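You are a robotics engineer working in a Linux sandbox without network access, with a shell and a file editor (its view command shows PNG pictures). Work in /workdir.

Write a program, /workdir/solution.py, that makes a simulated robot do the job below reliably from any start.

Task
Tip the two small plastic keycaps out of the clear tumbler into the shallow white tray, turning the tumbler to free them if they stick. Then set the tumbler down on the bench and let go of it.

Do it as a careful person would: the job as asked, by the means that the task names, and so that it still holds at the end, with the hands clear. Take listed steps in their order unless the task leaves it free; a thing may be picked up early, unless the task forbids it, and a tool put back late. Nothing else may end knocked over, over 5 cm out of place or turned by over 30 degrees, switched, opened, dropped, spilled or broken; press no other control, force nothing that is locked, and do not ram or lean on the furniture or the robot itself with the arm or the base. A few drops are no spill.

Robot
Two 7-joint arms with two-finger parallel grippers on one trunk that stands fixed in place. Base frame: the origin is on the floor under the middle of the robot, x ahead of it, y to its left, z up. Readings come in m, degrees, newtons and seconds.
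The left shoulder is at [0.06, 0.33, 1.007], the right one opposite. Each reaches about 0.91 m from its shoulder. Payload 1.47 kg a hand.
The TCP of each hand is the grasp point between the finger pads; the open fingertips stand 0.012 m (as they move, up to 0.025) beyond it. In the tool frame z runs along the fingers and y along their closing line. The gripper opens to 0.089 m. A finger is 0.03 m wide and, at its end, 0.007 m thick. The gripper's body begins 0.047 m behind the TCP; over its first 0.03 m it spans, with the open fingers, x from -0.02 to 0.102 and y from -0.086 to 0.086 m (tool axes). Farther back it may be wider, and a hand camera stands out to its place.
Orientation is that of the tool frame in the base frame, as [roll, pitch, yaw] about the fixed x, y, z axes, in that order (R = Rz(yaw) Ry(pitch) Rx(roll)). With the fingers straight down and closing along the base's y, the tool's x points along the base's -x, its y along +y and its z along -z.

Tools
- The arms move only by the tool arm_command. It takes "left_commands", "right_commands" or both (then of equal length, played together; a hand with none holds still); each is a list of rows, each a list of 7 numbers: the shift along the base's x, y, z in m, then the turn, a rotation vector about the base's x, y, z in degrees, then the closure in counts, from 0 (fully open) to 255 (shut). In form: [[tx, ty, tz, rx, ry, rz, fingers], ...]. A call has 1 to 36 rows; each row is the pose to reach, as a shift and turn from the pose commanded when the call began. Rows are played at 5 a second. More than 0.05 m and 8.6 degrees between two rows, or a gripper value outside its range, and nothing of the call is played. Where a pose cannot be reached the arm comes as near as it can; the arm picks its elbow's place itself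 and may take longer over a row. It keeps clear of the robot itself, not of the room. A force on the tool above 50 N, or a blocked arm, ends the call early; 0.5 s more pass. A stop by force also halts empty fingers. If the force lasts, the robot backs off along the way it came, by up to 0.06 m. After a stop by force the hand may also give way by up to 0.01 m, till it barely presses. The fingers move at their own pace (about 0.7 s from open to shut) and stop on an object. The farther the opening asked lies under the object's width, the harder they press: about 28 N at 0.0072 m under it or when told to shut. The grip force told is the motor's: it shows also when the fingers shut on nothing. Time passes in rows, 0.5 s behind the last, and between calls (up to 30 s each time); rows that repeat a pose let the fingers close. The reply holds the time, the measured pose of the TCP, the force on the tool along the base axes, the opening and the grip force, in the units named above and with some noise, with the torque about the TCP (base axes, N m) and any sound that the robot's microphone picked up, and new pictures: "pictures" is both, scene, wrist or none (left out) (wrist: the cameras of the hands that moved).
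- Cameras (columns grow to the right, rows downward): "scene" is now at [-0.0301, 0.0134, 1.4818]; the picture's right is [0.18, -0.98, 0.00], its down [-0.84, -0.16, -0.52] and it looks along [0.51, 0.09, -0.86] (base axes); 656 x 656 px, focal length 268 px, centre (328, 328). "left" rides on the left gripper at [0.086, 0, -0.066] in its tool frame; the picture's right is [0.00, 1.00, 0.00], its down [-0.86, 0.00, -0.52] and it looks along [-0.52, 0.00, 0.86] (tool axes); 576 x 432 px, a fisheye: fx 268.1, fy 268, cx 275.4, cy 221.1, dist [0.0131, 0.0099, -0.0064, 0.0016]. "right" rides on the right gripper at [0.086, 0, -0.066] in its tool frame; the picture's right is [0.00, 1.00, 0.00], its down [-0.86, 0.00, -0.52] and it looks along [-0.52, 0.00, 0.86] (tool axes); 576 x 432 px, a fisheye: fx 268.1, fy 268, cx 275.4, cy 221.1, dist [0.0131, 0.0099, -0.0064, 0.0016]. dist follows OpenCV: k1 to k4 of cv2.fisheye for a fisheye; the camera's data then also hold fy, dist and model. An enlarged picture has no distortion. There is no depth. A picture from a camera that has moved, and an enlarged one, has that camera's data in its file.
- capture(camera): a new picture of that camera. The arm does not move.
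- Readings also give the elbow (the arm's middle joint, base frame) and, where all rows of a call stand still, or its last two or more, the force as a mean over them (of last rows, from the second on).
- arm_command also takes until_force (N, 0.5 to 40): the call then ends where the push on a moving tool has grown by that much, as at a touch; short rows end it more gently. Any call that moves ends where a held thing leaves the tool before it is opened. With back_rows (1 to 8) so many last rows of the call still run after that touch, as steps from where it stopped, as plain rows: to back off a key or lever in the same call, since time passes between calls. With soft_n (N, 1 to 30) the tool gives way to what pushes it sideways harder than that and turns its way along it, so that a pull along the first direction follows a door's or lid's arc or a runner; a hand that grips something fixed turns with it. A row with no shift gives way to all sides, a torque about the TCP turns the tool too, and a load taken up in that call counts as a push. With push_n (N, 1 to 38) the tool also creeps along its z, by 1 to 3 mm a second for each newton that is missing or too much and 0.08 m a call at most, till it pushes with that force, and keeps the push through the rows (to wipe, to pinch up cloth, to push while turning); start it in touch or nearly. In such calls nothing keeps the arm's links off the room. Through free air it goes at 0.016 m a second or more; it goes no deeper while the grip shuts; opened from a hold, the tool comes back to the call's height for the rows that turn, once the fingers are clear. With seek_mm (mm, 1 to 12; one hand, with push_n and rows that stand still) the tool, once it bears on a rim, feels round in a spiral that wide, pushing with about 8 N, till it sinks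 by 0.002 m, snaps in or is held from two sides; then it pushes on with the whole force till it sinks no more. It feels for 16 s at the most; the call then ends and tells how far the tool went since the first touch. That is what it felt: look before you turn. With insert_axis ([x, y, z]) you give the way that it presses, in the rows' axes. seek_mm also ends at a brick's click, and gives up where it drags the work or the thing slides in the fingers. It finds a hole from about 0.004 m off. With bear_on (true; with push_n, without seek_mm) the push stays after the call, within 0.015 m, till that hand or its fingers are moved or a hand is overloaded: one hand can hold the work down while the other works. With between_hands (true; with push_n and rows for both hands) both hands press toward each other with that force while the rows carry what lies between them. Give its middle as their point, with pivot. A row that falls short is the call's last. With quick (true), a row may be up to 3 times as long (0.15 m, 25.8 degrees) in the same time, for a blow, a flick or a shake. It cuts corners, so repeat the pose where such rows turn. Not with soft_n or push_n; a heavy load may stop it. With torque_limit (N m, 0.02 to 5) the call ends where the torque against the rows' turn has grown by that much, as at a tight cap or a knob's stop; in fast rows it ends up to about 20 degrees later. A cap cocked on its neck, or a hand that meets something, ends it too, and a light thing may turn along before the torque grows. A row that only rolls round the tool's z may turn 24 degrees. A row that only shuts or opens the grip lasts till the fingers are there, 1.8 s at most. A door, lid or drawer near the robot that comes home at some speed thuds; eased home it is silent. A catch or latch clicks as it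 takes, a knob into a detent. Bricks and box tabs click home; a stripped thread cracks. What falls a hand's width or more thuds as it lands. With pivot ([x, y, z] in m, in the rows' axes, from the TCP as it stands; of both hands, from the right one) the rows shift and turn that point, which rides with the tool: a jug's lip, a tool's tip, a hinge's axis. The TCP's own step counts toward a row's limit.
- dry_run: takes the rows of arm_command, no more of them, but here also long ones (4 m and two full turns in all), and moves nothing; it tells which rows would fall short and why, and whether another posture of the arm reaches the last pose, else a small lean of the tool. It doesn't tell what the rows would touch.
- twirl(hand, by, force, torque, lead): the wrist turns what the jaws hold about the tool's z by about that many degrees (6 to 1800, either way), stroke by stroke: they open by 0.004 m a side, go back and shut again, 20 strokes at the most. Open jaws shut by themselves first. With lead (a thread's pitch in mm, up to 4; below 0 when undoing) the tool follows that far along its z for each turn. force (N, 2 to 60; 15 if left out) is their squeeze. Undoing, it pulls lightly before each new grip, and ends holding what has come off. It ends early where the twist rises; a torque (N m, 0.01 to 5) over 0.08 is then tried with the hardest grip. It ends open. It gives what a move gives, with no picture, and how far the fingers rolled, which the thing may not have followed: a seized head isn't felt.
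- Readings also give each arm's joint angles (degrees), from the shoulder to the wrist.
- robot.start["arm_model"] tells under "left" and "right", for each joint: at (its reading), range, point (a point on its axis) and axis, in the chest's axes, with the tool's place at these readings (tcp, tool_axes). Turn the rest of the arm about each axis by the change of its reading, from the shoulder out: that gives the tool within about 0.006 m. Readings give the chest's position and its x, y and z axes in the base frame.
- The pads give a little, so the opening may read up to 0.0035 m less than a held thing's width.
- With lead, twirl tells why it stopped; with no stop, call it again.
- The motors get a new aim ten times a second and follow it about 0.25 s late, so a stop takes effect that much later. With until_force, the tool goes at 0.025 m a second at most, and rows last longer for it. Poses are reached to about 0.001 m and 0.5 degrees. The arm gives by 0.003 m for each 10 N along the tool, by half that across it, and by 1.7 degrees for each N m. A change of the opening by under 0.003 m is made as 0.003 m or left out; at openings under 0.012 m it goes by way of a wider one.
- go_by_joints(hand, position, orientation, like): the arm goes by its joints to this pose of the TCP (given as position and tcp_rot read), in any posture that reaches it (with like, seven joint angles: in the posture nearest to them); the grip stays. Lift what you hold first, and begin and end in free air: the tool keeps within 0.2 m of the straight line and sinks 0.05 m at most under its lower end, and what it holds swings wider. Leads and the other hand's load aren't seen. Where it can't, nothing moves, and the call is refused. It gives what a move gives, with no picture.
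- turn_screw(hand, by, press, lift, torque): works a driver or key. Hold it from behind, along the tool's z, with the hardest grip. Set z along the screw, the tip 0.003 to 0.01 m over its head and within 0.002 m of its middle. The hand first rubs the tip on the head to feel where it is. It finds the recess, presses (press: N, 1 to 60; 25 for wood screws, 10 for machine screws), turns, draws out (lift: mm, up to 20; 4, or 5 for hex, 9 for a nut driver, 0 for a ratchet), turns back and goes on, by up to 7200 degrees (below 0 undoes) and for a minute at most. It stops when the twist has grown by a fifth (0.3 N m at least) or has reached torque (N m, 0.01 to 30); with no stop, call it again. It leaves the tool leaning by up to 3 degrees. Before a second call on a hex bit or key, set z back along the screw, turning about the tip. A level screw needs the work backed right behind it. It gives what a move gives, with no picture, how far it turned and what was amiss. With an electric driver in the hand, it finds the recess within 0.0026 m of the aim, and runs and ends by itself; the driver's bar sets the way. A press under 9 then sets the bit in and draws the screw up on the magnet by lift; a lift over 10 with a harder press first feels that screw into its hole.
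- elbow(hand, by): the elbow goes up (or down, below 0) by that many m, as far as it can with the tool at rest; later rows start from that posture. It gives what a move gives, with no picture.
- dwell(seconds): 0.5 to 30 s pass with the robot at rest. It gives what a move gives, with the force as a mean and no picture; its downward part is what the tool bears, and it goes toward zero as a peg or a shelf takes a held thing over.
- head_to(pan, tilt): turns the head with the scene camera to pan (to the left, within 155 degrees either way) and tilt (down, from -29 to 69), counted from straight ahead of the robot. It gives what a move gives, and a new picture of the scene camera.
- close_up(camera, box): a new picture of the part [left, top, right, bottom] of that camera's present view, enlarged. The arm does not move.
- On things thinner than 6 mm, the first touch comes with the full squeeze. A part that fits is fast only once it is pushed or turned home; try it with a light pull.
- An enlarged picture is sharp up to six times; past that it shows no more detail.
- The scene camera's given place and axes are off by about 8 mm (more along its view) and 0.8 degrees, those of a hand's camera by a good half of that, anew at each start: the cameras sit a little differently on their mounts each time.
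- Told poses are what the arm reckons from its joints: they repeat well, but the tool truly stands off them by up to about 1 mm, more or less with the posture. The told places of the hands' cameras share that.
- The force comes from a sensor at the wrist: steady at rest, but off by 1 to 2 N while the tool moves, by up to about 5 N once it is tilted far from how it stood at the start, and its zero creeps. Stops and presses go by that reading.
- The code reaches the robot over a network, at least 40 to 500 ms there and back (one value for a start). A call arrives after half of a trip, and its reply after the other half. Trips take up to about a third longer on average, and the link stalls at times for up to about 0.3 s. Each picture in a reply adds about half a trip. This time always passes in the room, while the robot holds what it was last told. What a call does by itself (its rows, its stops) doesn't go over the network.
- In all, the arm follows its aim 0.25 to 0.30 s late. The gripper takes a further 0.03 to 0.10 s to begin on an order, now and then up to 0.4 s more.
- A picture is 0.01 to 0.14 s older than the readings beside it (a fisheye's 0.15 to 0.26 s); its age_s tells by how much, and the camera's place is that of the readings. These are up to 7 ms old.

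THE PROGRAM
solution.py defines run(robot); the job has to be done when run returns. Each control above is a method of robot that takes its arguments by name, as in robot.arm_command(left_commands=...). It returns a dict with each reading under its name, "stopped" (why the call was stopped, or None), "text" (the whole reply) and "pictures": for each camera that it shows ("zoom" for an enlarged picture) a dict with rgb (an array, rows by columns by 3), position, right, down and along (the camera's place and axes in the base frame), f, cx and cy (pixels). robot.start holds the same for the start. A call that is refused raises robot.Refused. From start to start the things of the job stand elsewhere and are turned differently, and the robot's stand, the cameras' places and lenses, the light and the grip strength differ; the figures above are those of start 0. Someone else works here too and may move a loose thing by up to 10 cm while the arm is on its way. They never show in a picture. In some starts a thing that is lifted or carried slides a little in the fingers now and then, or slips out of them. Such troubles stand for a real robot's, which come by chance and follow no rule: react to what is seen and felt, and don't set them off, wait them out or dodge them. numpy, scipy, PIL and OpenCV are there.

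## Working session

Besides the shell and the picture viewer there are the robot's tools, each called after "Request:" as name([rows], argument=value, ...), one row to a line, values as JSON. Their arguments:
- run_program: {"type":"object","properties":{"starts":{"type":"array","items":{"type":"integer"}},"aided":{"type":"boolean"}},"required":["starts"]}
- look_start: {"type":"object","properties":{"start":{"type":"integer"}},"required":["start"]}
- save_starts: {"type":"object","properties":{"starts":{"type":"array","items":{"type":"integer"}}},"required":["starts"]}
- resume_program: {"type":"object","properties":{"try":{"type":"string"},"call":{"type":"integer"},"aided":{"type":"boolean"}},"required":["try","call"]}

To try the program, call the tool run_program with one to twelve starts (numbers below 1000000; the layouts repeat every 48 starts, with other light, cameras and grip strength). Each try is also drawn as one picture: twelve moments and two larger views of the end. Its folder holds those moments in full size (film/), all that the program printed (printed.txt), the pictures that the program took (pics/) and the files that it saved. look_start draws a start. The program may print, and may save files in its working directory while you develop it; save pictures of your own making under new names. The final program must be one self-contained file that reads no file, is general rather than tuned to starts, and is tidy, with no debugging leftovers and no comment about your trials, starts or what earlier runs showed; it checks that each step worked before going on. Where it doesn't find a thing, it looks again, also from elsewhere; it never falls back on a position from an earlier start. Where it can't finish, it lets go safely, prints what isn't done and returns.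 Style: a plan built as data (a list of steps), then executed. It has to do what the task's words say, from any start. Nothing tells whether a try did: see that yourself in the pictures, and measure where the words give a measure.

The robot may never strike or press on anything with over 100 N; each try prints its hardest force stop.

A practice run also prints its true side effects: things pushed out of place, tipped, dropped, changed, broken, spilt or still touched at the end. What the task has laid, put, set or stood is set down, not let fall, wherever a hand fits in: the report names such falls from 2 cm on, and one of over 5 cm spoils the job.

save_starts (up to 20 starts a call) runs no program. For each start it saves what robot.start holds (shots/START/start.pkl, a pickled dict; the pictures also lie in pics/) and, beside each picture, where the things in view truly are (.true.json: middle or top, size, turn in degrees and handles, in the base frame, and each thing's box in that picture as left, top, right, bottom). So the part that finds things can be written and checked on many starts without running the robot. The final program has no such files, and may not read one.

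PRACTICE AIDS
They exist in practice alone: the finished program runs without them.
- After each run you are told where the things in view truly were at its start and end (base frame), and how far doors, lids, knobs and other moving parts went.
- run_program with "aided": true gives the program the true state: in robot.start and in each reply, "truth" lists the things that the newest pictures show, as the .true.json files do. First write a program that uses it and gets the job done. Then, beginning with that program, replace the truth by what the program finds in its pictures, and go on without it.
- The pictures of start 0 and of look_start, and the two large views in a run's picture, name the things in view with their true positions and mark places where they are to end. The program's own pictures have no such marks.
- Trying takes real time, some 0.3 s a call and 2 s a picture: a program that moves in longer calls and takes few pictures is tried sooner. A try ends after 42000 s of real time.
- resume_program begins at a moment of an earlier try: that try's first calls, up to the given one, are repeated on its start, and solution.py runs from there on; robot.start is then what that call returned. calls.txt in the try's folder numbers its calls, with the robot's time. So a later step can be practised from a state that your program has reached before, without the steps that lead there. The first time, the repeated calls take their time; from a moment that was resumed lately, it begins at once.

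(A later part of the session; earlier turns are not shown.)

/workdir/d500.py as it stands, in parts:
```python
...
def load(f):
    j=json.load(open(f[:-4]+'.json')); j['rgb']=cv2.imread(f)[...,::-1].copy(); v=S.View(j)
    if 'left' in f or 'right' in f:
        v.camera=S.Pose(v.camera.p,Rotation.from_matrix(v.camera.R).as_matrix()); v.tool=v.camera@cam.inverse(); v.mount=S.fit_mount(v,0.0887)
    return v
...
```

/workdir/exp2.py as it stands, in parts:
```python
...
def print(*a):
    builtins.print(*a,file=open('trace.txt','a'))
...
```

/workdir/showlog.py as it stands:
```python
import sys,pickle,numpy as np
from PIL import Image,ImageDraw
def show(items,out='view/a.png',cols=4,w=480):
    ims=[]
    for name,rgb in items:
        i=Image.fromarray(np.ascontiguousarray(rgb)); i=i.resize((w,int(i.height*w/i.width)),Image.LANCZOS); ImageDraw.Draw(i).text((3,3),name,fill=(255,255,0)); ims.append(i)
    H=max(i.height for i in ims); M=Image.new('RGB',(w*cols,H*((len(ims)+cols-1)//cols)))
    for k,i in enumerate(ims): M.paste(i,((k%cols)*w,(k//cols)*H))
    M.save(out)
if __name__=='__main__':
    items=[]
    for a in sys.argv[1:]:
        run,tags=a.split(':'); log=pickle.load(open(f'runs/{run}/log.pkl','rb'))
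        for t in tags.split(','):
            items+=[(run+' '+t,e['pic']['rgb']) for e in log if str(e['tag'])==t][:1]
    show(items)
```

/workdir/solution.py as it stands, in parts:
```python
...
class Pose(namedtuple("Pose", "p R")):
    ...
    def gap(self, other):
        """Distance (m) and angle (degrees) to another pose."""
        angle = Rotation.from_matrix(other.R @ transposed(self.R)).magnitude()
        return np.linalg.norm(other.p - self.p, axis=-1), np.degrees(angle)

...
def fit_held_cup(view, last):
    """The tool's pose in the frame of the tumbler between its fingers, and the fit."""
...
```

Request:
run_program(starts=[500,576,581,585,590,594,595,596,599,600,603,606])

```text
start 500: the program ran to its end; ended at 172 s after 103 calls; force stops 0; side effects: none; picture: runs/026_start500/film.png
truly, at the start (base frame, m): tumbler middle [0.75, 0.12, 0.786], turned 180.0 degrees; weighing tray middle [0.71, -0.255, 0.747], turned -108.0 degrees
truly, at the end (base frame, m): tumbler middle [0.75, 0.121, 0.786], turned -177.0 degrees; weighing tray middle [0.71, -0.255, 0.747], turned -108.0 degrees; spare keycap middle [0.725, -0.278, 0.749], turned -95.0 degrees; spare keycap middle [0.711, -0.259, 0.751], turned -81.0 degrees
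truly, parts that move: charger lid turns from 0 (shut) to 110 (open) degrees: -0 at the start, -0 to -0 on the way, -0 at the end; ink pad lid turns from 0 (shut) to 178 (open) degrees: 178 at the start, 178 to 178 on the way, 178 at the end; small computer's power button slides from 0 (shut) to 2 (open) mm: -0 at the start, -0 to -0 on the way, -0 at the end
Done: both keycaps lie in the tray and the tumbler stands on the bench.

start 576: the program ran to its end; ended at 121 s after 86 calls; force stops 0; side effects: none; picture: runs/026_start576/film.png
truly, at the start (base frame, m): tumbler middle [0.7, 0.12, 0.786], turned 180.0 degrees; weighing tray middle [0.658, -0.042, 0.747], turned 164.0 degrees
truly, at the end (base frame, m): tumbler middle [0.7, 0.121, 0.786], turned 180.0 degrees; weighing tray middle [0.658, -0.042, 0.747], turned 164.0 degrees; spare keycap middle [0.656, -0.057, 0.751], turned -31.0 degrees; spare keycap middle [0.655, -0.042, 0.751], turned -39.0 degrees
truly, parts that move: charger lid turns from 0 (shut) to 110 (open) degrees: -0 at the start, -0 to -0 on the way, -0 at the end
Done: both keycaps lie in the tray and the tumbler stands on the bench.

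start 581: the program ran to its end; ended at 140 s after 94 calls; force stops 0; side effects: none; picture: runs/026_start581/film.png
truly, at the start (base frame, m): tumbler middle [0.7, 0.12, 0.786], turned 180.0 degrees; weighing tray middle [0.668, -0.03, 0.747], turned -161.0 degrees
truly, at the end (base frame, m): tumbler middle [0.7, 0.119, 0.786], turned -180.0 degrees; weighing tray middle [0.668, -0.03, 0.747], turned -161.0 degrees; spare keycap middle [0.709, -0.03, 0.749], turned -1.0 degrees; spare keycap middle [0.68, -0.012, 0.749], turned 119.0 degrees
truly, parts that move: charger lid turns from 0 (shut) to 110 (open) degrees: -0 at the start, -0 to -0 on the way, -0 at the end; small computer's power button slides from 0 (shut) to 2 (open) mm: -0 at the start, -0 to -0 on the way, -0 at the end; ink pad lid turns from 0 (shut) to 178 (open) degrees: 178 at the start, 178 to 178 on the way, 178 at the end
Done: both keycaps lie in the tray and the tumbler stands on the bench.

start 585: the program ran to its end; ended at 134 s after 95 calls; force stops 0; side effects: none; picture: runs/026_start585/film.png
truly, at the start (base frame, m): tumbler middle [0.75, 0.07, 0.786], turned 180.0 degrees; weighing tray middle [0.625, -0.098, 0.747], turned 164.0 degrees
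truly, at the end (base frame, m): tumbler middle [0.749, 0.069, 0.786], turned 180.0 degrees; weighing tray middle [0.625, -0.098, 0.747], turned 164.0 degrees; spare keycap middle [0.623, -0.11, 0.751], turned -67.0 degrees; spare keycap middle [0.643, -0.092, 0.749], turned -54.0 degrees
truly, parts that move: charger lid turns from 0 (shut) to 110 (open) degrees: -0 at the start, -0 to -0 on the way, -0 at the end
Done: both keycaps lie in the tray and the tumbler stands on the bench.

start 590: the program ran to its end; ended at 166 s after 94 calls; force stops 0; side effects: none; picture: runs/026_start590/film.png
truly, at the start (base frame, m): tumbler middle [0.7, 0.07, 0.786], turned 180.0 degrees; weighing tray middle [0.68, -0.2, 0.747], turned -115.0 degrees
truly, at the end (base frame, m): tumbler middle [0.7, 0.07, 0.786], turned 180.0 degrees; weighing tray middle [0.68, -0.2, 0.747], turned -115.0 degrees; spare keycap middle [0.675, -0.206, 0.751], turned -89.0 degrees; spare keycap middle [0.69, -0.214, 0.751], turned -22.0 degrees
truly, parts that move: charger lid turns from 0 (shut) to 110 (open) degrees: -0 at the start, -0 to -0 on the way, -0 at the end; small computer's power button slides from 0 (shut) to 2 (open) mm: -0 at the start, -0 to -0 on the way, -0 at the end; ink pad lid turns from 0 (shut) to 178 (open) degrees: 178 at the start, 178 to 178 on the way, 178 at the end
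Done: both keycaps lie in the tray and the tumbler stands on the bench.

start 594: the program ran to its end; ended at 163 s after 110 calls; force stops 0; side effects: none; picture: runs/026_start594/film.png
truly, at the start (base frame, m): tumbler middle [0.7, 0.17, 0.786], turned 180.0 degrees; weighing tray middle [0.581, -0.092, 0.747], turned 55.0 degrees
truly, at the end (base frame, m): tumbler middle [0.701, 0.17, 0.786], turned 180.0 degrees; weighing tray middle [0.581, -0.092, 0.747], turned 55.0 degrees; spare keycap middle [0.603, -0.093, 0.749], turned 36.0 degrees; spare keycap middle [0.587, -0.095, 0.751], turned 134.0 degrees
truly, parts that move: charger lid turns from 0 (shut) to 110 (open) degrees: -0 at the start, -0 to -0 on the way, -0 at the end; small computer's power button slides from 0 (shut) to 2 (open) mm: -0 at the start, -0 to -0 on the way, -0 at the end
Done: both keycaps lie in the tray and the tumbler stands on the bench.

start 595: the program ran to its end; ended at 134 s after 78 calls; force stops 0; side effects: none; picture: runs/026_start595/film.png
truly, at the start (base frame, m): tumbler middle [0.75, 0.07, 0.786], turned 180.0 degrees; weighing tray middle [0.736, -0.072, 0.747], turned -73.0 degrees
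truly, at the end (base frame, m): tumbler middle [0.75, 0.069, 0.786], turned -174.0 degrees; weighing tray middle [0.736, -0.072, 0.747], turned -73.0 degrees; spare keycap middle [0.72, -0.078, 0.751], turned -170.0 degrees; spare keycap middle [0.742, -0.082, 0.751], turned -95.0 degrees
truly, parts that move: charger lid turns from 0 (shut) to 110 (open) degrees: -0 at the start, -0 to -0 on the way, -0 at the end; small computer's power button slides from 0 (shut) to 2 (open) mm: -0 at the start, -0 to -0 on the way, -0 at the end; ink pad lid turns from 0 (shut) to 178 (open) degrees: 178 at the start, 178 to 178 on the way, 178 at the end
Done: both keycaps lie in the tray and the tumbler stands on the bench.

start 596: the program ran to its end; ended at 148 s after 103 calls; force stops 0; side effects: none; picture: runs/026_start596/film.png
truly, at the start (base frame, m): tumbler middle [0.75, 0.12, 0.786], turned 180.0 degrees; weighing tray middle [0.71, -0.255, 0.747], turned -108.0 degrees
truly, at the end (base frame, m): tumbler middle [0.75, 0.12, 0.786], turned 179.0 degrees; weighing tray middle [0.71, -0.255, 0.747], turned -108.0 degrees; spare keycap middle [0.713, -0.254, 0.751], turned -76.0 degrees; spare keycap middle [0.722, -0.267, 0.749], turned -75.0 degrees
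truly, parts that move: charger lid turns from 0 (shut) to 110 (open) degrees: -0 at the start, -0 to -0 on the way, -0 at the end; small computer's power button slides from 0 (shut) to 2 (open) mm: -0 at the start, -0 to -0 on the way, -0 at the end; ink pad lid turns from 0 (shut) to 178 (open) degrees: 178 at the start, 178 to 178 on the way, 178 at the end
Done: both keycaps lie in the tray and the tumbler stands on the bench.

start 599: the program ran to its end; ended at 166 s after 95 calls; force stops 0; side effects: none; picture: runs/026_start599/film.png
truly, at the start (base frame, m): tumbler middle [0.7, 0.12, 0.786], turned 180.0 degrees; weighing tray middle [0.723, -0.083, 0.747], turned -164.0 degrees
truly, at the end (base frame, m): tumbler middle [0.699, 0.119, 0.786], turned -179.0 degrees; weighing tray middle [0.722, -0.083, 0.747], turned -164.0 degrees; spare keycap middle [0.731, -0.084, 0.751], turned 38.0 degrees; spare keycap middle [0.717, -0.081, 0.751], turned 95.0 degrees
truly, parts that move: charger lid turns from 0 (shut) to 110 (open) degrees: -0 at the start, -0 to -0 on the way, -0 at the end; ink pad lid turns from 0 (shut) to 178 (open) degrees: 178 at the start, 178 to 178 on the way, 178 at the end
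Done: both keycaps lie in the tray and the tumbler stands on the bench.

start 600: the program ran to its end; ended at 137 s after 86 calls; force stops 0; side effects: none; picture: runs/026_start600/film.png
truly, at the start (base frame, m): tumbler middle [0.75, 0.17, 0.786], turned 180.0 degrees; weighing tray middle [0.609, 0.103, 0.747], turned -138.0 degrees
truly, at the end (base frame, m): tumbler middle [0.75, 0.172, 0.786], turned 180.0 degrees; weighing tray middle [0.609, 0.103, 0.747], turned -138.0 degrees; spare keycap middle [0.613, 0.103, 0.751], turned 172.0 degrees; spare keycap middle [0.617, 0.088, 0.749], turned 180.0 degrees
truly, parts that move: charger lid turns from 0 (shut) to 110 (open) degrees: -0 at the start, -0 to -0 on the way, -0 at the end; small computer's power button slides from 0 (shut) to 2 (open) mm: -0 at the start, -0 to -0 on the way, -0 at the end
Done: both keycaps lie in the tray and the tumbler stands on the bench.

start 603: the program ran to its end; ended at 169 s after 90 calls; force stops 0; side effects: none; picture: runs/026_start603/film.png
truly, at the start (base frame, m): tumbler middle [0.7, 0.12, 0.786], turned 180.0 degrees; weighing tray middle [0.849, 0.025, 0.747], turned -169.0 degrees
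truly, at the end (base frame, m): tumbler middle [0.7, 0.119, 0.786], turned -180.0 degrees; weighing tray middle [0.849, 0.025, 0.747], turned -169.0 degrees; spare keycap middle [0.838, 0.006, 0.749], turned 71.0 degrees; spare keycap middle [0.821, 0.038, 0.749], turned 134.0 degrees
truly, parts that move: charger lid turns from 0 (shut) to 110 (open) degrees: -0 at the start, -0 to -0 on the way, -0 at the end; small computer's power button slides from 0 (shut) to 2 (open) mm: -0 at the start, -0 to -0 on the way, -0 at the end; ink pad lid turns from 0 (shut) to 178 (open) degrees: 178 at the start, 178 to 178 on the way, 178 at the end
Done: both keycaps lie in the tray and the tumbler stands on the bench.

start 606: the program ran to its end; ended at 122 s after 90 calls; force stops 0; side effects: none; picture: runs/026_start606/film.png
truly, at the start (base frame, m): tumbler middle [0.7, 0.12, 0.786], turned 180.0 degrees; weighing tray middle [0.868, -0.042, 0.747], turned -22.0 degrees
truly, at the end (base frame, m): tumbler middle [0.7, 0.119, 0.786], turned 177.0 degrees; weighing tray middle [0.868, -0.042, 0.747], turned -22.0 degrees; spare keycap middle [0.824, -0.029, 0.749], turned -59.0 degrees; spare keycap middle [0.856, -0.021, 0.751], turned -95.0 degrees
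truly, parts that move: small computer's power button slides from 0 (shut) to 2 (open) mm: -0 at the start, -0 to -0 on the way, -0 at the end; ink pad lid turns from 0 (shut) to 178 (open) degrees: 178 at the start, 178 to 178 on the way, 178 at the end
Done: both keycaps lie in the tray and the tumbler stands on the bench.
```

Request:
run_program(starts=[673,674,675,679,680,682,683,684,687,688,693,694])

```text
start 673: the program ran to its end; ended at 149 s after 91 calls; force stops 0; side effects: none; picture: runs/027_start673/film.png
truly, at the start (base frame, m): tumbler middle [0.7, 0.07, 0.786], turned 180.0 degrees; weighing tray middle [0.582, -0.108, 0.747], turned -72.0 degrees
truly, at the end (base frame, m): tumbler middle [0.698, 0.07, 0.786], turned 171.0 degrees; weighing tray middle [0.582, -0.108, 0.747], turned -72.0 degrees; spare keycap middle [0.589, -0.113, 0.751], turned -91.0 degrees; spare keycap middle [0.604, -0.106, 0.749], turned 8.0 degrees
truly, parts that move: charger lid turns from 0 (shut) to 110 (open) degrees: -0 at the start, -0 to -0 on the way, -0 at the end; small computer's power button slides from 0 (shut) to 2 (open) mm: -0 at the start, -0 to -0 on the way, -0 at the end
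Done: both keycaps lie in the tray and the tumbler stands on the bench.

start 674: the program ran to its end; ended at 148 s after 111 calls; force stops 0; side effects: none; picture: runs/027_start674/film.png
truly, at the start (base frame, m): tumbler middle [0.75, 0.17, 0.786], turned 180.0 degrees; weighing tray middle [0.695, -0.224, 0.747], turned 7.0 degrees
truly, at the end (base frame, m): tumbler middle [0.751, 0.169, 0.786], turned 169.0 degrees; weighing tray middle [0.695, -0.224, 0.747], turned 7.0 degrees; spare keycap middle [0.724, -0.237, 0.749], turned -108.0 degrees; spare keycap middle [0.714, -0.223, 0.751], turned -30.0 degrees
truly, parts that move: small computer's power button slides from 0 (shut) to 2 (open) mm: -0 at the start, -0 to -0 on the way, -0 at the end; ink pad lid turns from 0 (shut) to 178 (open) degrees: 178 at the start, 178 to 178 on the way, 178 at the end; charger lid turns from 0 (shut) to 110 (open) degrees: -0 at the start, -0 to -0 on the way, -0 at the end
Done: both keycaps lie in the tray and the tumbler stands on the bench.

start 675: the program ran to its end; ended at 132 s after 94 calls; force stops 0; side effects: none; picture: runs/027_start675/film.png
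truly, at the start (base frame, m): tumbler middle [0.7, 0.07, 0.786], turned 180.0 degrees; weighing tray middle [0.662, -0.247, 0.747], turned -53.0 degrees
truly, at the end (base frame, m): tumbler middle [0.699, 0.069, 0.786], turned 178.0 degrees; weighing tray middle [0.662, -0.247, 0.747], turned -53.0 degrees; spare keycap middle [0.65, -0.258, 0.751], turned -56.0 degrees; spare keycap middle [0.671, -0.247, 0.751], turned -78.0 degrees
truly, parts that move: charger lid turns from 0 (shut) to 110 (open) degrees: -0 at the start, -0 to -0 on the way, -0 at the end; small computer's power button slides from 0 (shut) to 2 (open) mm: -0 at the start, -0 to -0 on the way, -0 at the end; ink pad lid turns from 0 (shut) to 178 (open) degrees: 178 at the start, 178 to 178 on the way, 178 at the end
Done: both keycaps lie in the tray and the tumbler stands on the bench.

start 679: the program ran to its end; ended at 127 s after 86 calls; force stops 0; side effects: none; picture: runs/027_start679/film.png
truly, at the start (base frame, m): tumbler middle [0.7, 0.07, 0.786], turned 180.0 degrees; weighing tray middle [0.842, 0.05, 0.747], turned -39.0 degrees
truly, at the end (base frame, m): tumbler middle [0.701, 0.07, 0.786], turned -172.0 degrees; weighing tray middle [0.842, 0.05, 0.747], turned -39.0 degrees
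truly, parts that move: charger lid turns from 0 (shut) to 110 (open) degrees: -0 at the start, -0 to -0 on the way, -0 at the end; small computer's power button slides from 0 (shut) to 2 (open) mm: -0 at the start, -0 to -0 on the way, -0 at the end
Done: both keycaps lie in the tray and the tumbler stands on the bench.

start 680: the program ran to its end; ended at 147 s after 112 calls; force stops 0; side effects: none; picture: runs/027_start680/film.png
truly, at the start (base frame, m): tumbler middle [0.7, 0.17, 0.786], turned 180.0 degrees; weighing tray middle [0.581, -0.2, 0.747], turned -8.0 degrees
truly, at the end (base frame, m): tumbler middle [0.7, 0.17, 0.786], turned 174.0 degrees; weighing tray middle [0.581, -0.2, 0.747], turned -8.0 degrees; spare keycap middle [0.583, -0.213, 0.751], turned -2.0 degrees; spare keycap middle [0.58, -0.197, 0.751], turned -43.0 degrees
truly, parts that move: charger lid turns from 0 (shut) to 110 (open) degrees: -0 at the start, -0 to -0 on the way, -0 at the end
Done: both keycaps lie in the tray and the tumbler stands on the bench.

start 682: the program ran to its end; ended at 141 s after 91 calls; force stops 0; side effects: none; picture: runs/027_start682/film.png
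truly, at the start (base frame, m): tumbler middle [0.75, 0.12, 0.786], turned 180.0 degrees; weighing tray middle [0.687, -0.057, 0.747], turned -21.0 degrees
truly, at the end (base frame, m): tumbler middle [0.75, 0.121, 0.786], turned -175.0 degrees; weighing tray middle [0.687, -0.057, 0.747], turned -21.0 degrees; spare keycap middle [0.698, -0.075, 0.751], turned -22.0 degrees; spare keycap middle [0.711, -0.055, 0.751], turned -41.0 degrees
truly, parts that move: charger lid turns from 0 (shut) to 110 (open) degrees: -0 at the start, -0 to -0 on the way, -0 at the end; small computer's power button slides from 0 (shut) to 2 (open) mm: -0 at the start, -0 to -0 on the way, -0 at the end
Done: both keycaps lie in the tray and the tumbler stands on the bench.

start 683: the program ran to its end; ended at 120 s after 86 calls; force stops 0; side effects: none; picture: runs/027_start683/film.png
truly, at the start (base frame, m): tumbler middle [0.75, 0.07, 0.786], turned 180.0 degrees; weighing tray middle [0.861, -0.099, 0.747], turned -91.0 degrees
truly, at the end (base frame, m): tumbler middle [0.75, 0.07, 0.786], turned -180.0 degrees; weighing tray middle [0.861, -0.099, 0.747], turned -91.0 degrees; spare keycap middle [0.866, -0.093, 0.751], turned -171.0 degrees; spare keycap middle [0.87, -0.103, 0.751], turned -82.0 degrees
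truly, parts that move: charger lid turns from 0 (shut) to 110 (open) degrees: -0 at the start, -0 to -0 on the way, -0 at the end; small computer's power button slides from 0 (shut) to 2 (open) mm: -0 at the start, -0 to -0 on the way, -0 at the end; ink pad lid turns from 0 (shut) to 178 (open) degrees: 178 at the start, 178 to 178 on the way, 178 at the end
Done: both keycaps lie in the tray and the tumbler stands on the bench.

start 684: the program ran to its end; ended at 123 s after 82 calls; force stops 0; side effects: none; picture: runs/027_start684/film.png
truly, at the start (base frame, m): tumbler middle [0.7, 0.12, 0.786], turned 180.0 degrees; weighing tray middle [0.86, -0.058, 0.747], turned 175.0 degrees
truly, at the end (base frame, m): tumbler middle [0.7, 0.12, 0.786], turned -178.0 degrees; weighing tray middle [0.86, -0.058, 0.747], turned 175.0 degrees; spare keycap middle [0.836, -0.044, 0.751], turned -155.0 degrees; spare keycap middle [0.835, -0.064, 0.749], turned 116.0 degrees
truly, parts that move: charger lid turns from 0 (shut) to 110 (open) degrees: -0 at the start, -0 to -0 on the way, -0 at the end; small computer's power button slides from 0 (shut) to 2 (open) mm: -0 at the start, -0 to -0 on the way, -0 at the end; ink pad lid turns from 0 (shut) to 178 (open) degrees: 178 at the start, 178 to 178 on the way, 178 at the end
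Done: both keycaps lie in the tray and the tumbler stands on the bench.

start 687: the program ran to its end; ended at 123 s after 86 calls; force stops 0; side effects: none; picture: runs/027_start687/film.png
truly, at the start (base frame, m): tumbler middle [0.7, 0.02, 0.786], turned 180.0 degrees; weighing tray middle [0.905, -0.097, 0.747], turned -75.0 degrees
truly, at the end (base frame, m): tumbler middle [0.702, 0.02, 0.786], turned 180.0 degrees; weighing tray middle [0.905, -0.097, 0.747], turned -75.0 degrees; spare keycap middle [0.906, -0.077, 0.751], turned 110.0 degrees; spare keycap middle [0.887, -0.09, 0.749], turned 132.0 degrees
truly, parts that move: charger lid turns from 0 (shut) to 110 (open) degrees: -0 at the start, -0 to -0 on the way, -0 at the end; small computer's power button slides from 0 (shut) to 2 (open) mm: -0 at the start, -0 to -0 on the way, -0 at the end
Done: both keycaps lie in the tray and the tumbler stands on the bench.

start 688: the program ran to its end; ended at 132 s after 98 calls; force stops 0; side effects: none; picture: runs/027_start688/film.png
truly, at the start (base frame, m): tumbler middle [0.7, 0.12, 0.786], turned 180.0 degrees; weighing tray middle [0.56, -0.094, 0.747], turned 158.0 degrees
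truly, at the end (base frame, m): tumbler middle [0.7, 0.12, 0.786], turned 175.0 degrees; weighing tray middle [0.56, -0.094, 0.747], turned 158.0 degrees; spare keycap middle [0.563, -0.104, 0.751], turned 46.0 degrees; spare keycap middle [0.554, -0.097, 0.751], turned -45.0 degrees
truly, parts that move: charger lid turns from 0 (shut) to 110 (open) degrees: -0 at the start, -0 to -0 on the way, -0 at the end
Done: both keycaps lie in the tray and the tumbler stands on the bench.

start 693: the program ran to its end; ended at 126 s after 86 calls; force stops 0; side effects: none; picture: runs/027_start693/film.png
truly, at the start (base frame, m): tumbler middle [0.7, 0.12, 0.786], turned 180.0 degrees; weighing tray middle [0.636, -0.042, 0.747], turned -41.0 degrees
truly, at the end (base frame, m): tumbler middle [0.7, 0.12, 0.786], turned 177.0 degrees; weighing tray middle [0.636, -0.042, 0.747], turned -41.0 degrees; spare keycap middle [0.63, -0.043, 0.751], turned -57.0 degrees; spare keycap middle [0.64, -0.055, 0.749], turned 15.0 degrees
truly, parts that move: charger lid turns from 0 (shut) to 110 (open) degrees: -0 at the start, -0 to -0 on the way, -0 at the end
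Done: both keycaps lie in the tray and the tumbler stands on the bench.

start 694: the program ran to its end; ended at 131 s after 86 calls; force stops 0; side effects: none; picture: runs/027_start694/film.png
truly, at the start (base frame, m): tumbler middle [0.7, 0.02, 0.786], turned 180.0 degrees; weighing tray middle [0.558, -0.01, 0.747], turned -122.0 degrees
truly, at the end (base frame, m): tumbler middle [0.7, 0.02, 0.786], turned -178.0 degrees; weighing tray middle [0.558, -0.01, 0.747], turned -122.0 degrees; spare keycap middle [0.54, -0.004, 0.751], turned 157.0 degrees; spare keycap middle [0.556, -0.005, 0.751], turned -93.0 degrees
truly, parts that move: charger lid turns from 0 (shut) to 110 (open) degrees: -0 at the start, -0 to -0 on the way, -0 at the end; small computer's power button slides from 0 (shut) to 2 (open) mm: -0 at the start, -0 to -0 on the way, -0 at the end
Done: both keycaps lie in the tray and the tumbler stands on the bench.
```

Request:
run_program(starts=[697,700,703,704,705,706,707,709,712,714,715,718])

```text
start 697: the program ran to its end; ended at 181 s after 115 calls; force stops 0; side effects: none; picture: runs/028_start697/film.png
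truly, at the start (base frame, m): tumbler middle [0.7, 0.12, 0.786], turned 180.0 degrees; weighing tray middle [0.576, -0.214, 0.747], turned 30.0 degrees
truly, at the end (base frame, m): tumbler middle [0.7, 0.118, 0.786], turned -167.0 degrees; weighing tray middle [0.576, -0.214, 0.747], turned 30.0 degrees; spare keycap middle [0.581, -0.219, 0.751], turned 56.0 degrees; spare keycap middle [0.567, -0.204, 0.751], turned 131.0 degrees
truly, parts that move: small computer's power button slides from 0 (shut) to 2 (open) mm: -0 at the start, -0 to -0 on the way, -0 at the end; ink pad lid turns from 0 (shut) to 178 (open) degrees: 178 at the start, 178 to 178 on the way, 178 at the end; charger lid turns from 0 (shut) to 110 (open) degrees: -0 at the start, -0 to -0 on the way, -0 at the end
Done: both keycaps lie in the tray and the tumbler stands on the bench.

start 700: the program ran to its end; ended at 156 s after 86 calls; force stops 0; side effects: none; picture: runs/028_start700/film.png
truly, at the start (base frame, m): tumbler middle [0.7, 0.12, 0.786], turned 180.0 degrees; weighing tray middle [0.888, 0.116, 0.747], turned 133.0 degrees
truly, at the end (base frame, m): tumbler middle [0.7, 0.12, 0.786], turned -173.0 degrees; weighing tray middle [0.888, 0.116, 0.747], turned 133.0 degrees; spare keycap middle [0.896, 0.134, 0.749], turned 104.0 degrees; spare keycap middle [0.851, 0.134, 0.749], turned 154.0 degrees
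truly, parts that move: charger lid turns from 0 (shut) to 110 (open) degrees: -0 at the start, -0 to -0 on the way, -0 at the end; small computer's power button slides from 0 (shut) to 2 (open) mm: -0 at the start, -0 to -0 on the way, -0 at the end
Done: both keycaps lie in the tray and the tumbler stands on the bench.

start 703: the program ran to its end; ended at 156 s after 93 calls; force stops 0; side effects: none; picture: runs/028_start703/film.png
truly, at the start (base frame, m): tumbler middle [0.7, 0.12, 0.786], turned 180.0 degrees; weighing tray middle [0.565, 0.028, 0.747], turned -32.0 degrees
truly, at the end (base frame, m): tumbler middle [0.7, 0.119, 0.786], turned 172.0 degrees; weighing tray middle [0.565, 0.028, 0.747], turned -32.0 degrees; spare keycap middle [0.555, 0.021, 0.751], turned -25.0 degrees; spare keycap middle [0.573, 0.026, 0.751], turned -57.0 degrees
truly, parts that move: charger lid turns from 0 (shut) to 110 (open) degrees: -0 at the start, -0 to -0 on the way, -0 at the end
Done: both keycaps lie in the tray and the tumbler stands on the bench.

start 704: the program ran to its end; ended at 157 s after 91 calls; force stops 0; side effects: none; picture: runs/028_start704/film.png
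truly, at the start (base frame, m): tumbler middle [0.7, 0.12, 0.786], turned 180.0 degrees; weighing tray middle [0.852, -0.034, 0.747], turned -16.0 degrees
truly, at the end (base frame, m): tumbler middle [0.701, 0.119, 0.786], turned -180.0 degrees; weighing tray middle [0.852, -0.034, 0.747], turned -16.0 degrees; spare keycap middle [0.818, -0.021, 0.751], turned -26.0 degrees; spare keycap middle [0.837, -0.015, 0.751], turned -66.0 degrees
truly, parts that move: small computer's power button slides from 0 (shut) to 2 (open) mm: -0 at the start, -0 to -0 on the way, -0 at the end
Done: both keycaps lie in the tray and the tumbler stands on the bench.

start 705: the program ran to its end; ended at 129 s after 87 calls; force stops 0; side effects: none; picture: runs/028_start705/film.png
truly, at the start (base frame, m): tumbler middle [0.7, 0.07, 0.786], turned 180.0 degrees; weighing tray middle [0.901, -0.038, 0.747], turned -64.0 degrees
truly, at the end (base frame, m): tumbler middle [0.699, 0.07, 0.786], turned -180.0 degrees; weighing tray middle [0.901, -0.038, 0.747], turned -64.0 degrees; spare keycap middle [0.868, -0.022, 0.749], turned 116.0 degrees; spare keycap middle [0.889, -0.03, 0.749], turned 45.0 degrees
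truly, parts that move: charger lid turns from 0 (shut) to 110 (open) degrees: -0 at the start, -0 to -0 on the way, -0 at the end; small computer's power button slides from 0 (shut) to 2 (open) mm: -0 at the start, -0 to -0 on the way, -0 at the end
Done: both keycaps lie in the tray and the tumbler stands on the bench.

start 706: the program ran to its end; ended at 177 s after 112 calls; force stops 0; side effects: none; picture: runs/028_start706/film.png
truly, at the start (base frame, m): tumbler middle [0.7, 0.07, 0.786], turned 180.0 degrees; weighing tray middle [0.83, -0.124, 0.747], turned -75.0 degrees
truly, at the end (base frame, m): tumbler middle [0.699, 0.071, 0.786], turned -177.0 degrees; weighing tray middle [0.83, -0.124, 0.747], turned -75.0 degrees; spare keycap middle [0.833, -0.127, 0.749], turned -89.0 degrees; spare keycap middle [0.834, -0.108, 0.749], turned -81.0 degrees
truly, parts that move: charger lid turns from 0 (shut) to 110 (open) degrees: -0 at the start, -0 to -0 on the way, -0 at the end; small computer's power button slides from 0 (shut) to 2 (open) mm: -0 at the start, -0 to -0 on the way, -0 at the end; ink pad lid turns from 0 (shut) to 178 (open) degrees: 178 at the start, 178 to 178 on the way, 178 at the end
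Could not carry it to the tray: the tumbler has slid in the fingers and needs a new grip.
Done: both keycaps lie in the tray and the tumbler stands on the bench.

start 707: the program ran to its end; ended at 184 s after 135 calls; force stops 0; side effects: none; picture: runs/028_start707/film.png
truly, at the start (base frame, m): tumbler middle [0.7, 0.17, 0.786], turned 180.0 degrees; weighing tray middle [0.656, -0.157, 0.747], turned 159.0 degrees
truly, at the end (base frame, m): tumbler middle [0.702, 0.168, 0.786], turned 173.0 degrees; weighing tray middle [0.656, -0.157, 0.747], turned 159.0 degrees; spare keycap middle [0.668, -0.198, 0.751], turned -79.0 degrees; spare keycap middle [0.676, -0.159, 0.751], turned -21.0 degrees
truly, parts that move: charger lid turns from 0 (shut) to 110 (open) degrees: -0 at the start, -0 to -0 on the way, -0 at the end; ink pad lid turns from 0 (shut) to 178 (open) degrees: 178 at the start, 178 to 178 on the way, 178 at the end
Could not carry it to the tray: the tumbler has slid in the fingers and needs a new grip.
Done: both keycaps lie in the tray and the tumbler stands on the bench.

start 709: the program ran to its end; ended at 126 s after 94 calls; force stops 0; side effects: none; picture: runs/028_start709/film.png
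truly, at the start (base frame, m): tumbler middle [0.75, 0.07, 0.786], turned 180.0 degrees; weighing tray middle [0.646, -0.174, 0.747], turned -66.0 degrees
truly, at the end (base frame, m): tumbler middle [0.748, 0.07, 0.786], turned 179.0 degrees; weighing tray middle [0.646, -0.174, 0.747], turned -66.0 degrees; spare keycap middle [0.637, -0.176, 0.751], turned -79.0 degrees; spare keycap middle [0.655, -0.178, 0.751], turned -91.0 degrees
truly, parts that move: charger lid turns from 0 (shut) to 110 (open) degrees: -0 at the start, -0 to -0 on the way, -0 at the end
Done: both keycaps lie in the tray and the tumbler stands on the bench.

start 712: the program ran to its end; ended at 139 s after 87 calls; force stops 0; side effects: none; picture: runs/028_start712/film.png
truly, at the start (base frame, m): tumbler middle [0.7, 0.12, 0.786], turned 180.0 degrees; weighing tray middle [0.827, 0.114, 0.747], turned -117.0 degrees
truly, at the end (base frame, m): tumbler middle [0.699, 0.118, 0.786], turned -180.0 degrees; weighing tray middle [0.827, 0.114, 0.747], turned -117.0 degrees; spare keycap middle [0.823, 0.144, 0.749], turned 84.0 degrees; spare keycap middle [0.827, 0.128, 0.751], turned -180.0 degrees
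truly, parts that move: charger lid turns from 0 (shut) to 110 (open) degrees: -0 at the start, -0 to -0 on the way, -0 at the end; small computer's power button slides from 0 (shut) to 2 (open) mm: -0 at the start, -0 to -0 on the way, -0 at the end
Done: both keycaps lie in the tray and the tumbler stands on the bench.

start 714: the program ran to its end; ended at 151 s after 94 calls; force stops 0; side effects: none; picture: runs/028_start714/film.png
truly, at the start (base frame, m): tumbler middle [0.7, 0.12, 0.786], turned 180.0 degrees; weighing tray middle [0.889, 0.06, 0.747], turned -148.0 degrees
truly, at the end (base frame, m): tumbler middle [0.699, 0.12, 0.786], turned -180.0 degrees; weighing tray middle [0.889, 0.06, 0.747], turned -148.0 degrees; spare keycap middle [0.873, 0.06, 0.751], turned 53.0 degrees; spare keycap middle [0.861, 0.049, 0.749], turned 57.0 degrees
truly, parts that move: charger lid turns from 0 (shut) to 110 (open) degrees: -0 at the start, -0 to -0 on the way, -0 at the end; small computer's power button slides from 0 (shut) to 2 (open) mm: -0 at the start, -0 to -0 on the way, -0 at the end; ink pad lid turns from 0 (shut) to 178 (open) degrees: 178 at the start, 178 to 178 on the way, 178 at the end
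Done: both keycaps lie in the tray and the tumbler stands on the bench.

start 715: the program ran to its end; ended at 142 s after 82 calls; force stops 0; side effects: none; picture: runs/028_start715/film.png
truly, at the start (base frame, m): tumbler middle [0.7, 0.12, 0.786], turned 180.0 degrees; weighing tray middle [0.822, -0.033, 0.747], turned -111.0 degrees
truly, at the end (base frame, m): tumbler middle [0.7, 0.121, 0.786], turned -176.0 degrees; weighing tray middle [0.822, -0.033, 0.747], turned -111.0 degrees; spare keycap middle [0.803, -0.055, 0.749], turned 157.0 degrees; spare keycap middle [0.814, -0.04, 0.751], turned -95.0 degrees
truly, parts that move: charger lid turns from 0 (shut) to 110 (open) degrees: -0 at the start, -0 to -0 on the way, -0 at the end; small computer's power button slides from 0 (shut) to 2 (open) mm: -0 at the start, -0 to -0 on the way, -0 at the end; ink pad lid turns from 0 (shut) to 178 (open) degrees: 178 at the start, 178 to 178 on the way, 178 at the end
Done: both keycaps lie in the tray and the tumbler stands on the bench.

start 718: the program ran to its end; ended at 189 s after 124 calls; force stops 0; side effects: none; picture: runs/028_start718/film.png
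truly, at the start (base frame, m): tumbler middle [0.75, 0.12, 0.786], turned 180.0 degrees; weighing tray middle [0.89, 0.108, 0.747], turned 84.0 degrees
truly, at the end (base frame, m): tumbler middle [0.749, 0.121, 0.786], turned -175.0 degrees; weighing tray middle [0.89, 0.108, 0.747], turned 84.0 degrees; spare keycap middle [0.878, 0.088, 0.749], turned -9.0 degrees
truly, parts that move: charger lid turns from 0 (shut) to 110 (open) degrees: -0 at the start, -0 to -0 on the way, -0 at the end; small computer's power button slides from 0 (shut) to 2 (open) mm: -0 at the start, -0 to -0 on the way, -0 at the end; ink pad lid turns from 0 (shut) to 178 (open) degrees: 178 at the start, 178 to 178 on the way, 178 at the end
Could not carry it to the tray: the tumbler has slid in the fingers and needs a new grip.
Done: both keycaps lie in the tray and the tumbler stands on the bench.
```

```bash
cd /workdir && python3 - <<'EOF'
import glob,cv2
from showlog import show
show([(d.split('start')[1],cv2.imread(sorted(glob.glob('runs/'+d+'/pics/*_zoom.png'))[-1])[...,::-1].copy()) for d in ['027_start679','028_start718','028_start707','026_start606']],w=400)
EOF
cp view/a.png view/ends28.png; cat > slides.py <<'EOF'
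import glob,cv2,numpy as np
from multiprocessing import Pool
import solution as S
from d500 import load
cv2.setNumThreads(1)
def job(d):
    fs=[f for f in sorted(glob.glob(d+'/pics/*.png')) if '/000_' not in f and ('left' in f or 'right' in f)]
    mount=load(fs[1]).mount; held=S.GRIP; first=None; worst=0; fit0=S.fit_mount; S.fit_mount=lambda v,w: mount
    for f in fs[3:]:
        h,fit=S.fit_held_cup(load(f),held)
        if fit.support>0.75: held=h; first=first or h; worst=max(worst,h.gap(first)[0]*1000)
    S.fit_mount=fit0
    return int(d.split('start')[1]),round(worst)
with Pool(2) as p: R=p.map(job,sorted(glob.glob('runs/02[678]_start*')))
print(R); print('slid 5 mm or more:',sum(w>=5 for _,w in R),'of',len(R))
EOF
python3 slides.py; cmp solution.py runs/028_start718/solution.py && cmp solution.py runs/026_start500/solution.py && echo "same file"; grep -nE "open\(|pickle|truth|imwrite|debug|TODO|start [0-9]" solution.py
```

```text
[(500, 9), (576, 1), (581, 2), (585, 2), (590, 1), (594, 2), (595, 15), (596, 0), (599, 4), (600, 1), (603, 1), (606, 5), (673, 20), (674, 7), (675, 3), (679, 12), (680, 4), (682, 5), (683, 1), (684, 1), (687, 5), (688, 2), (693, 2), (694, 1), (697, 7), (700, 4), (703, 18), (704, 1), (705, 0), (706, 22), (707, 29), (709, 1), (712, 0), (714, 1), (715, 8), (718, 21)]
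slid 5 mm or more: 14 of 36
same file
```

View /workdir/view/ends28.png

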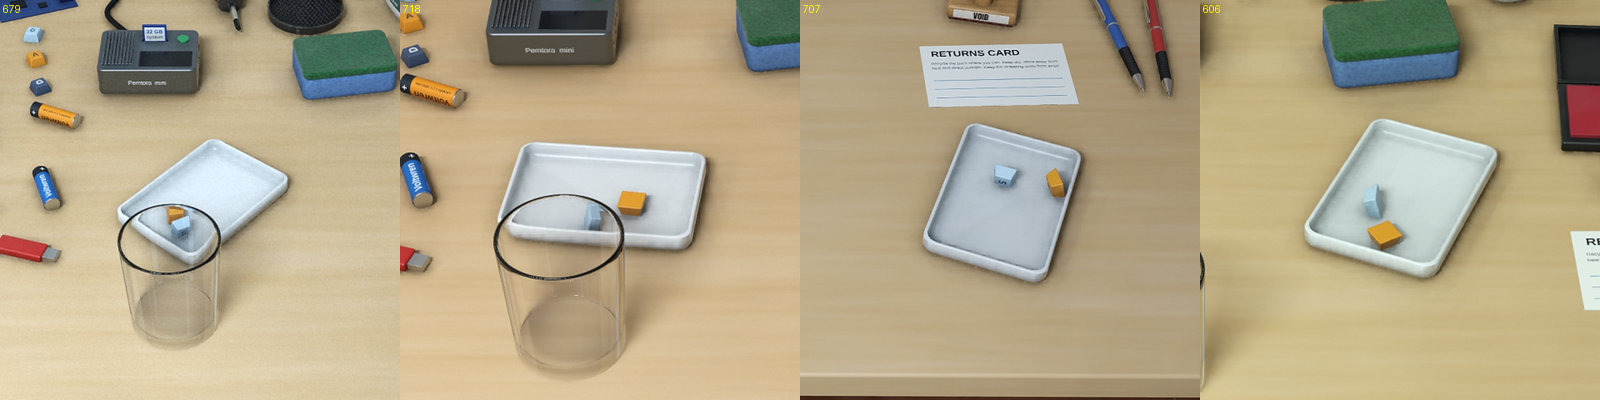

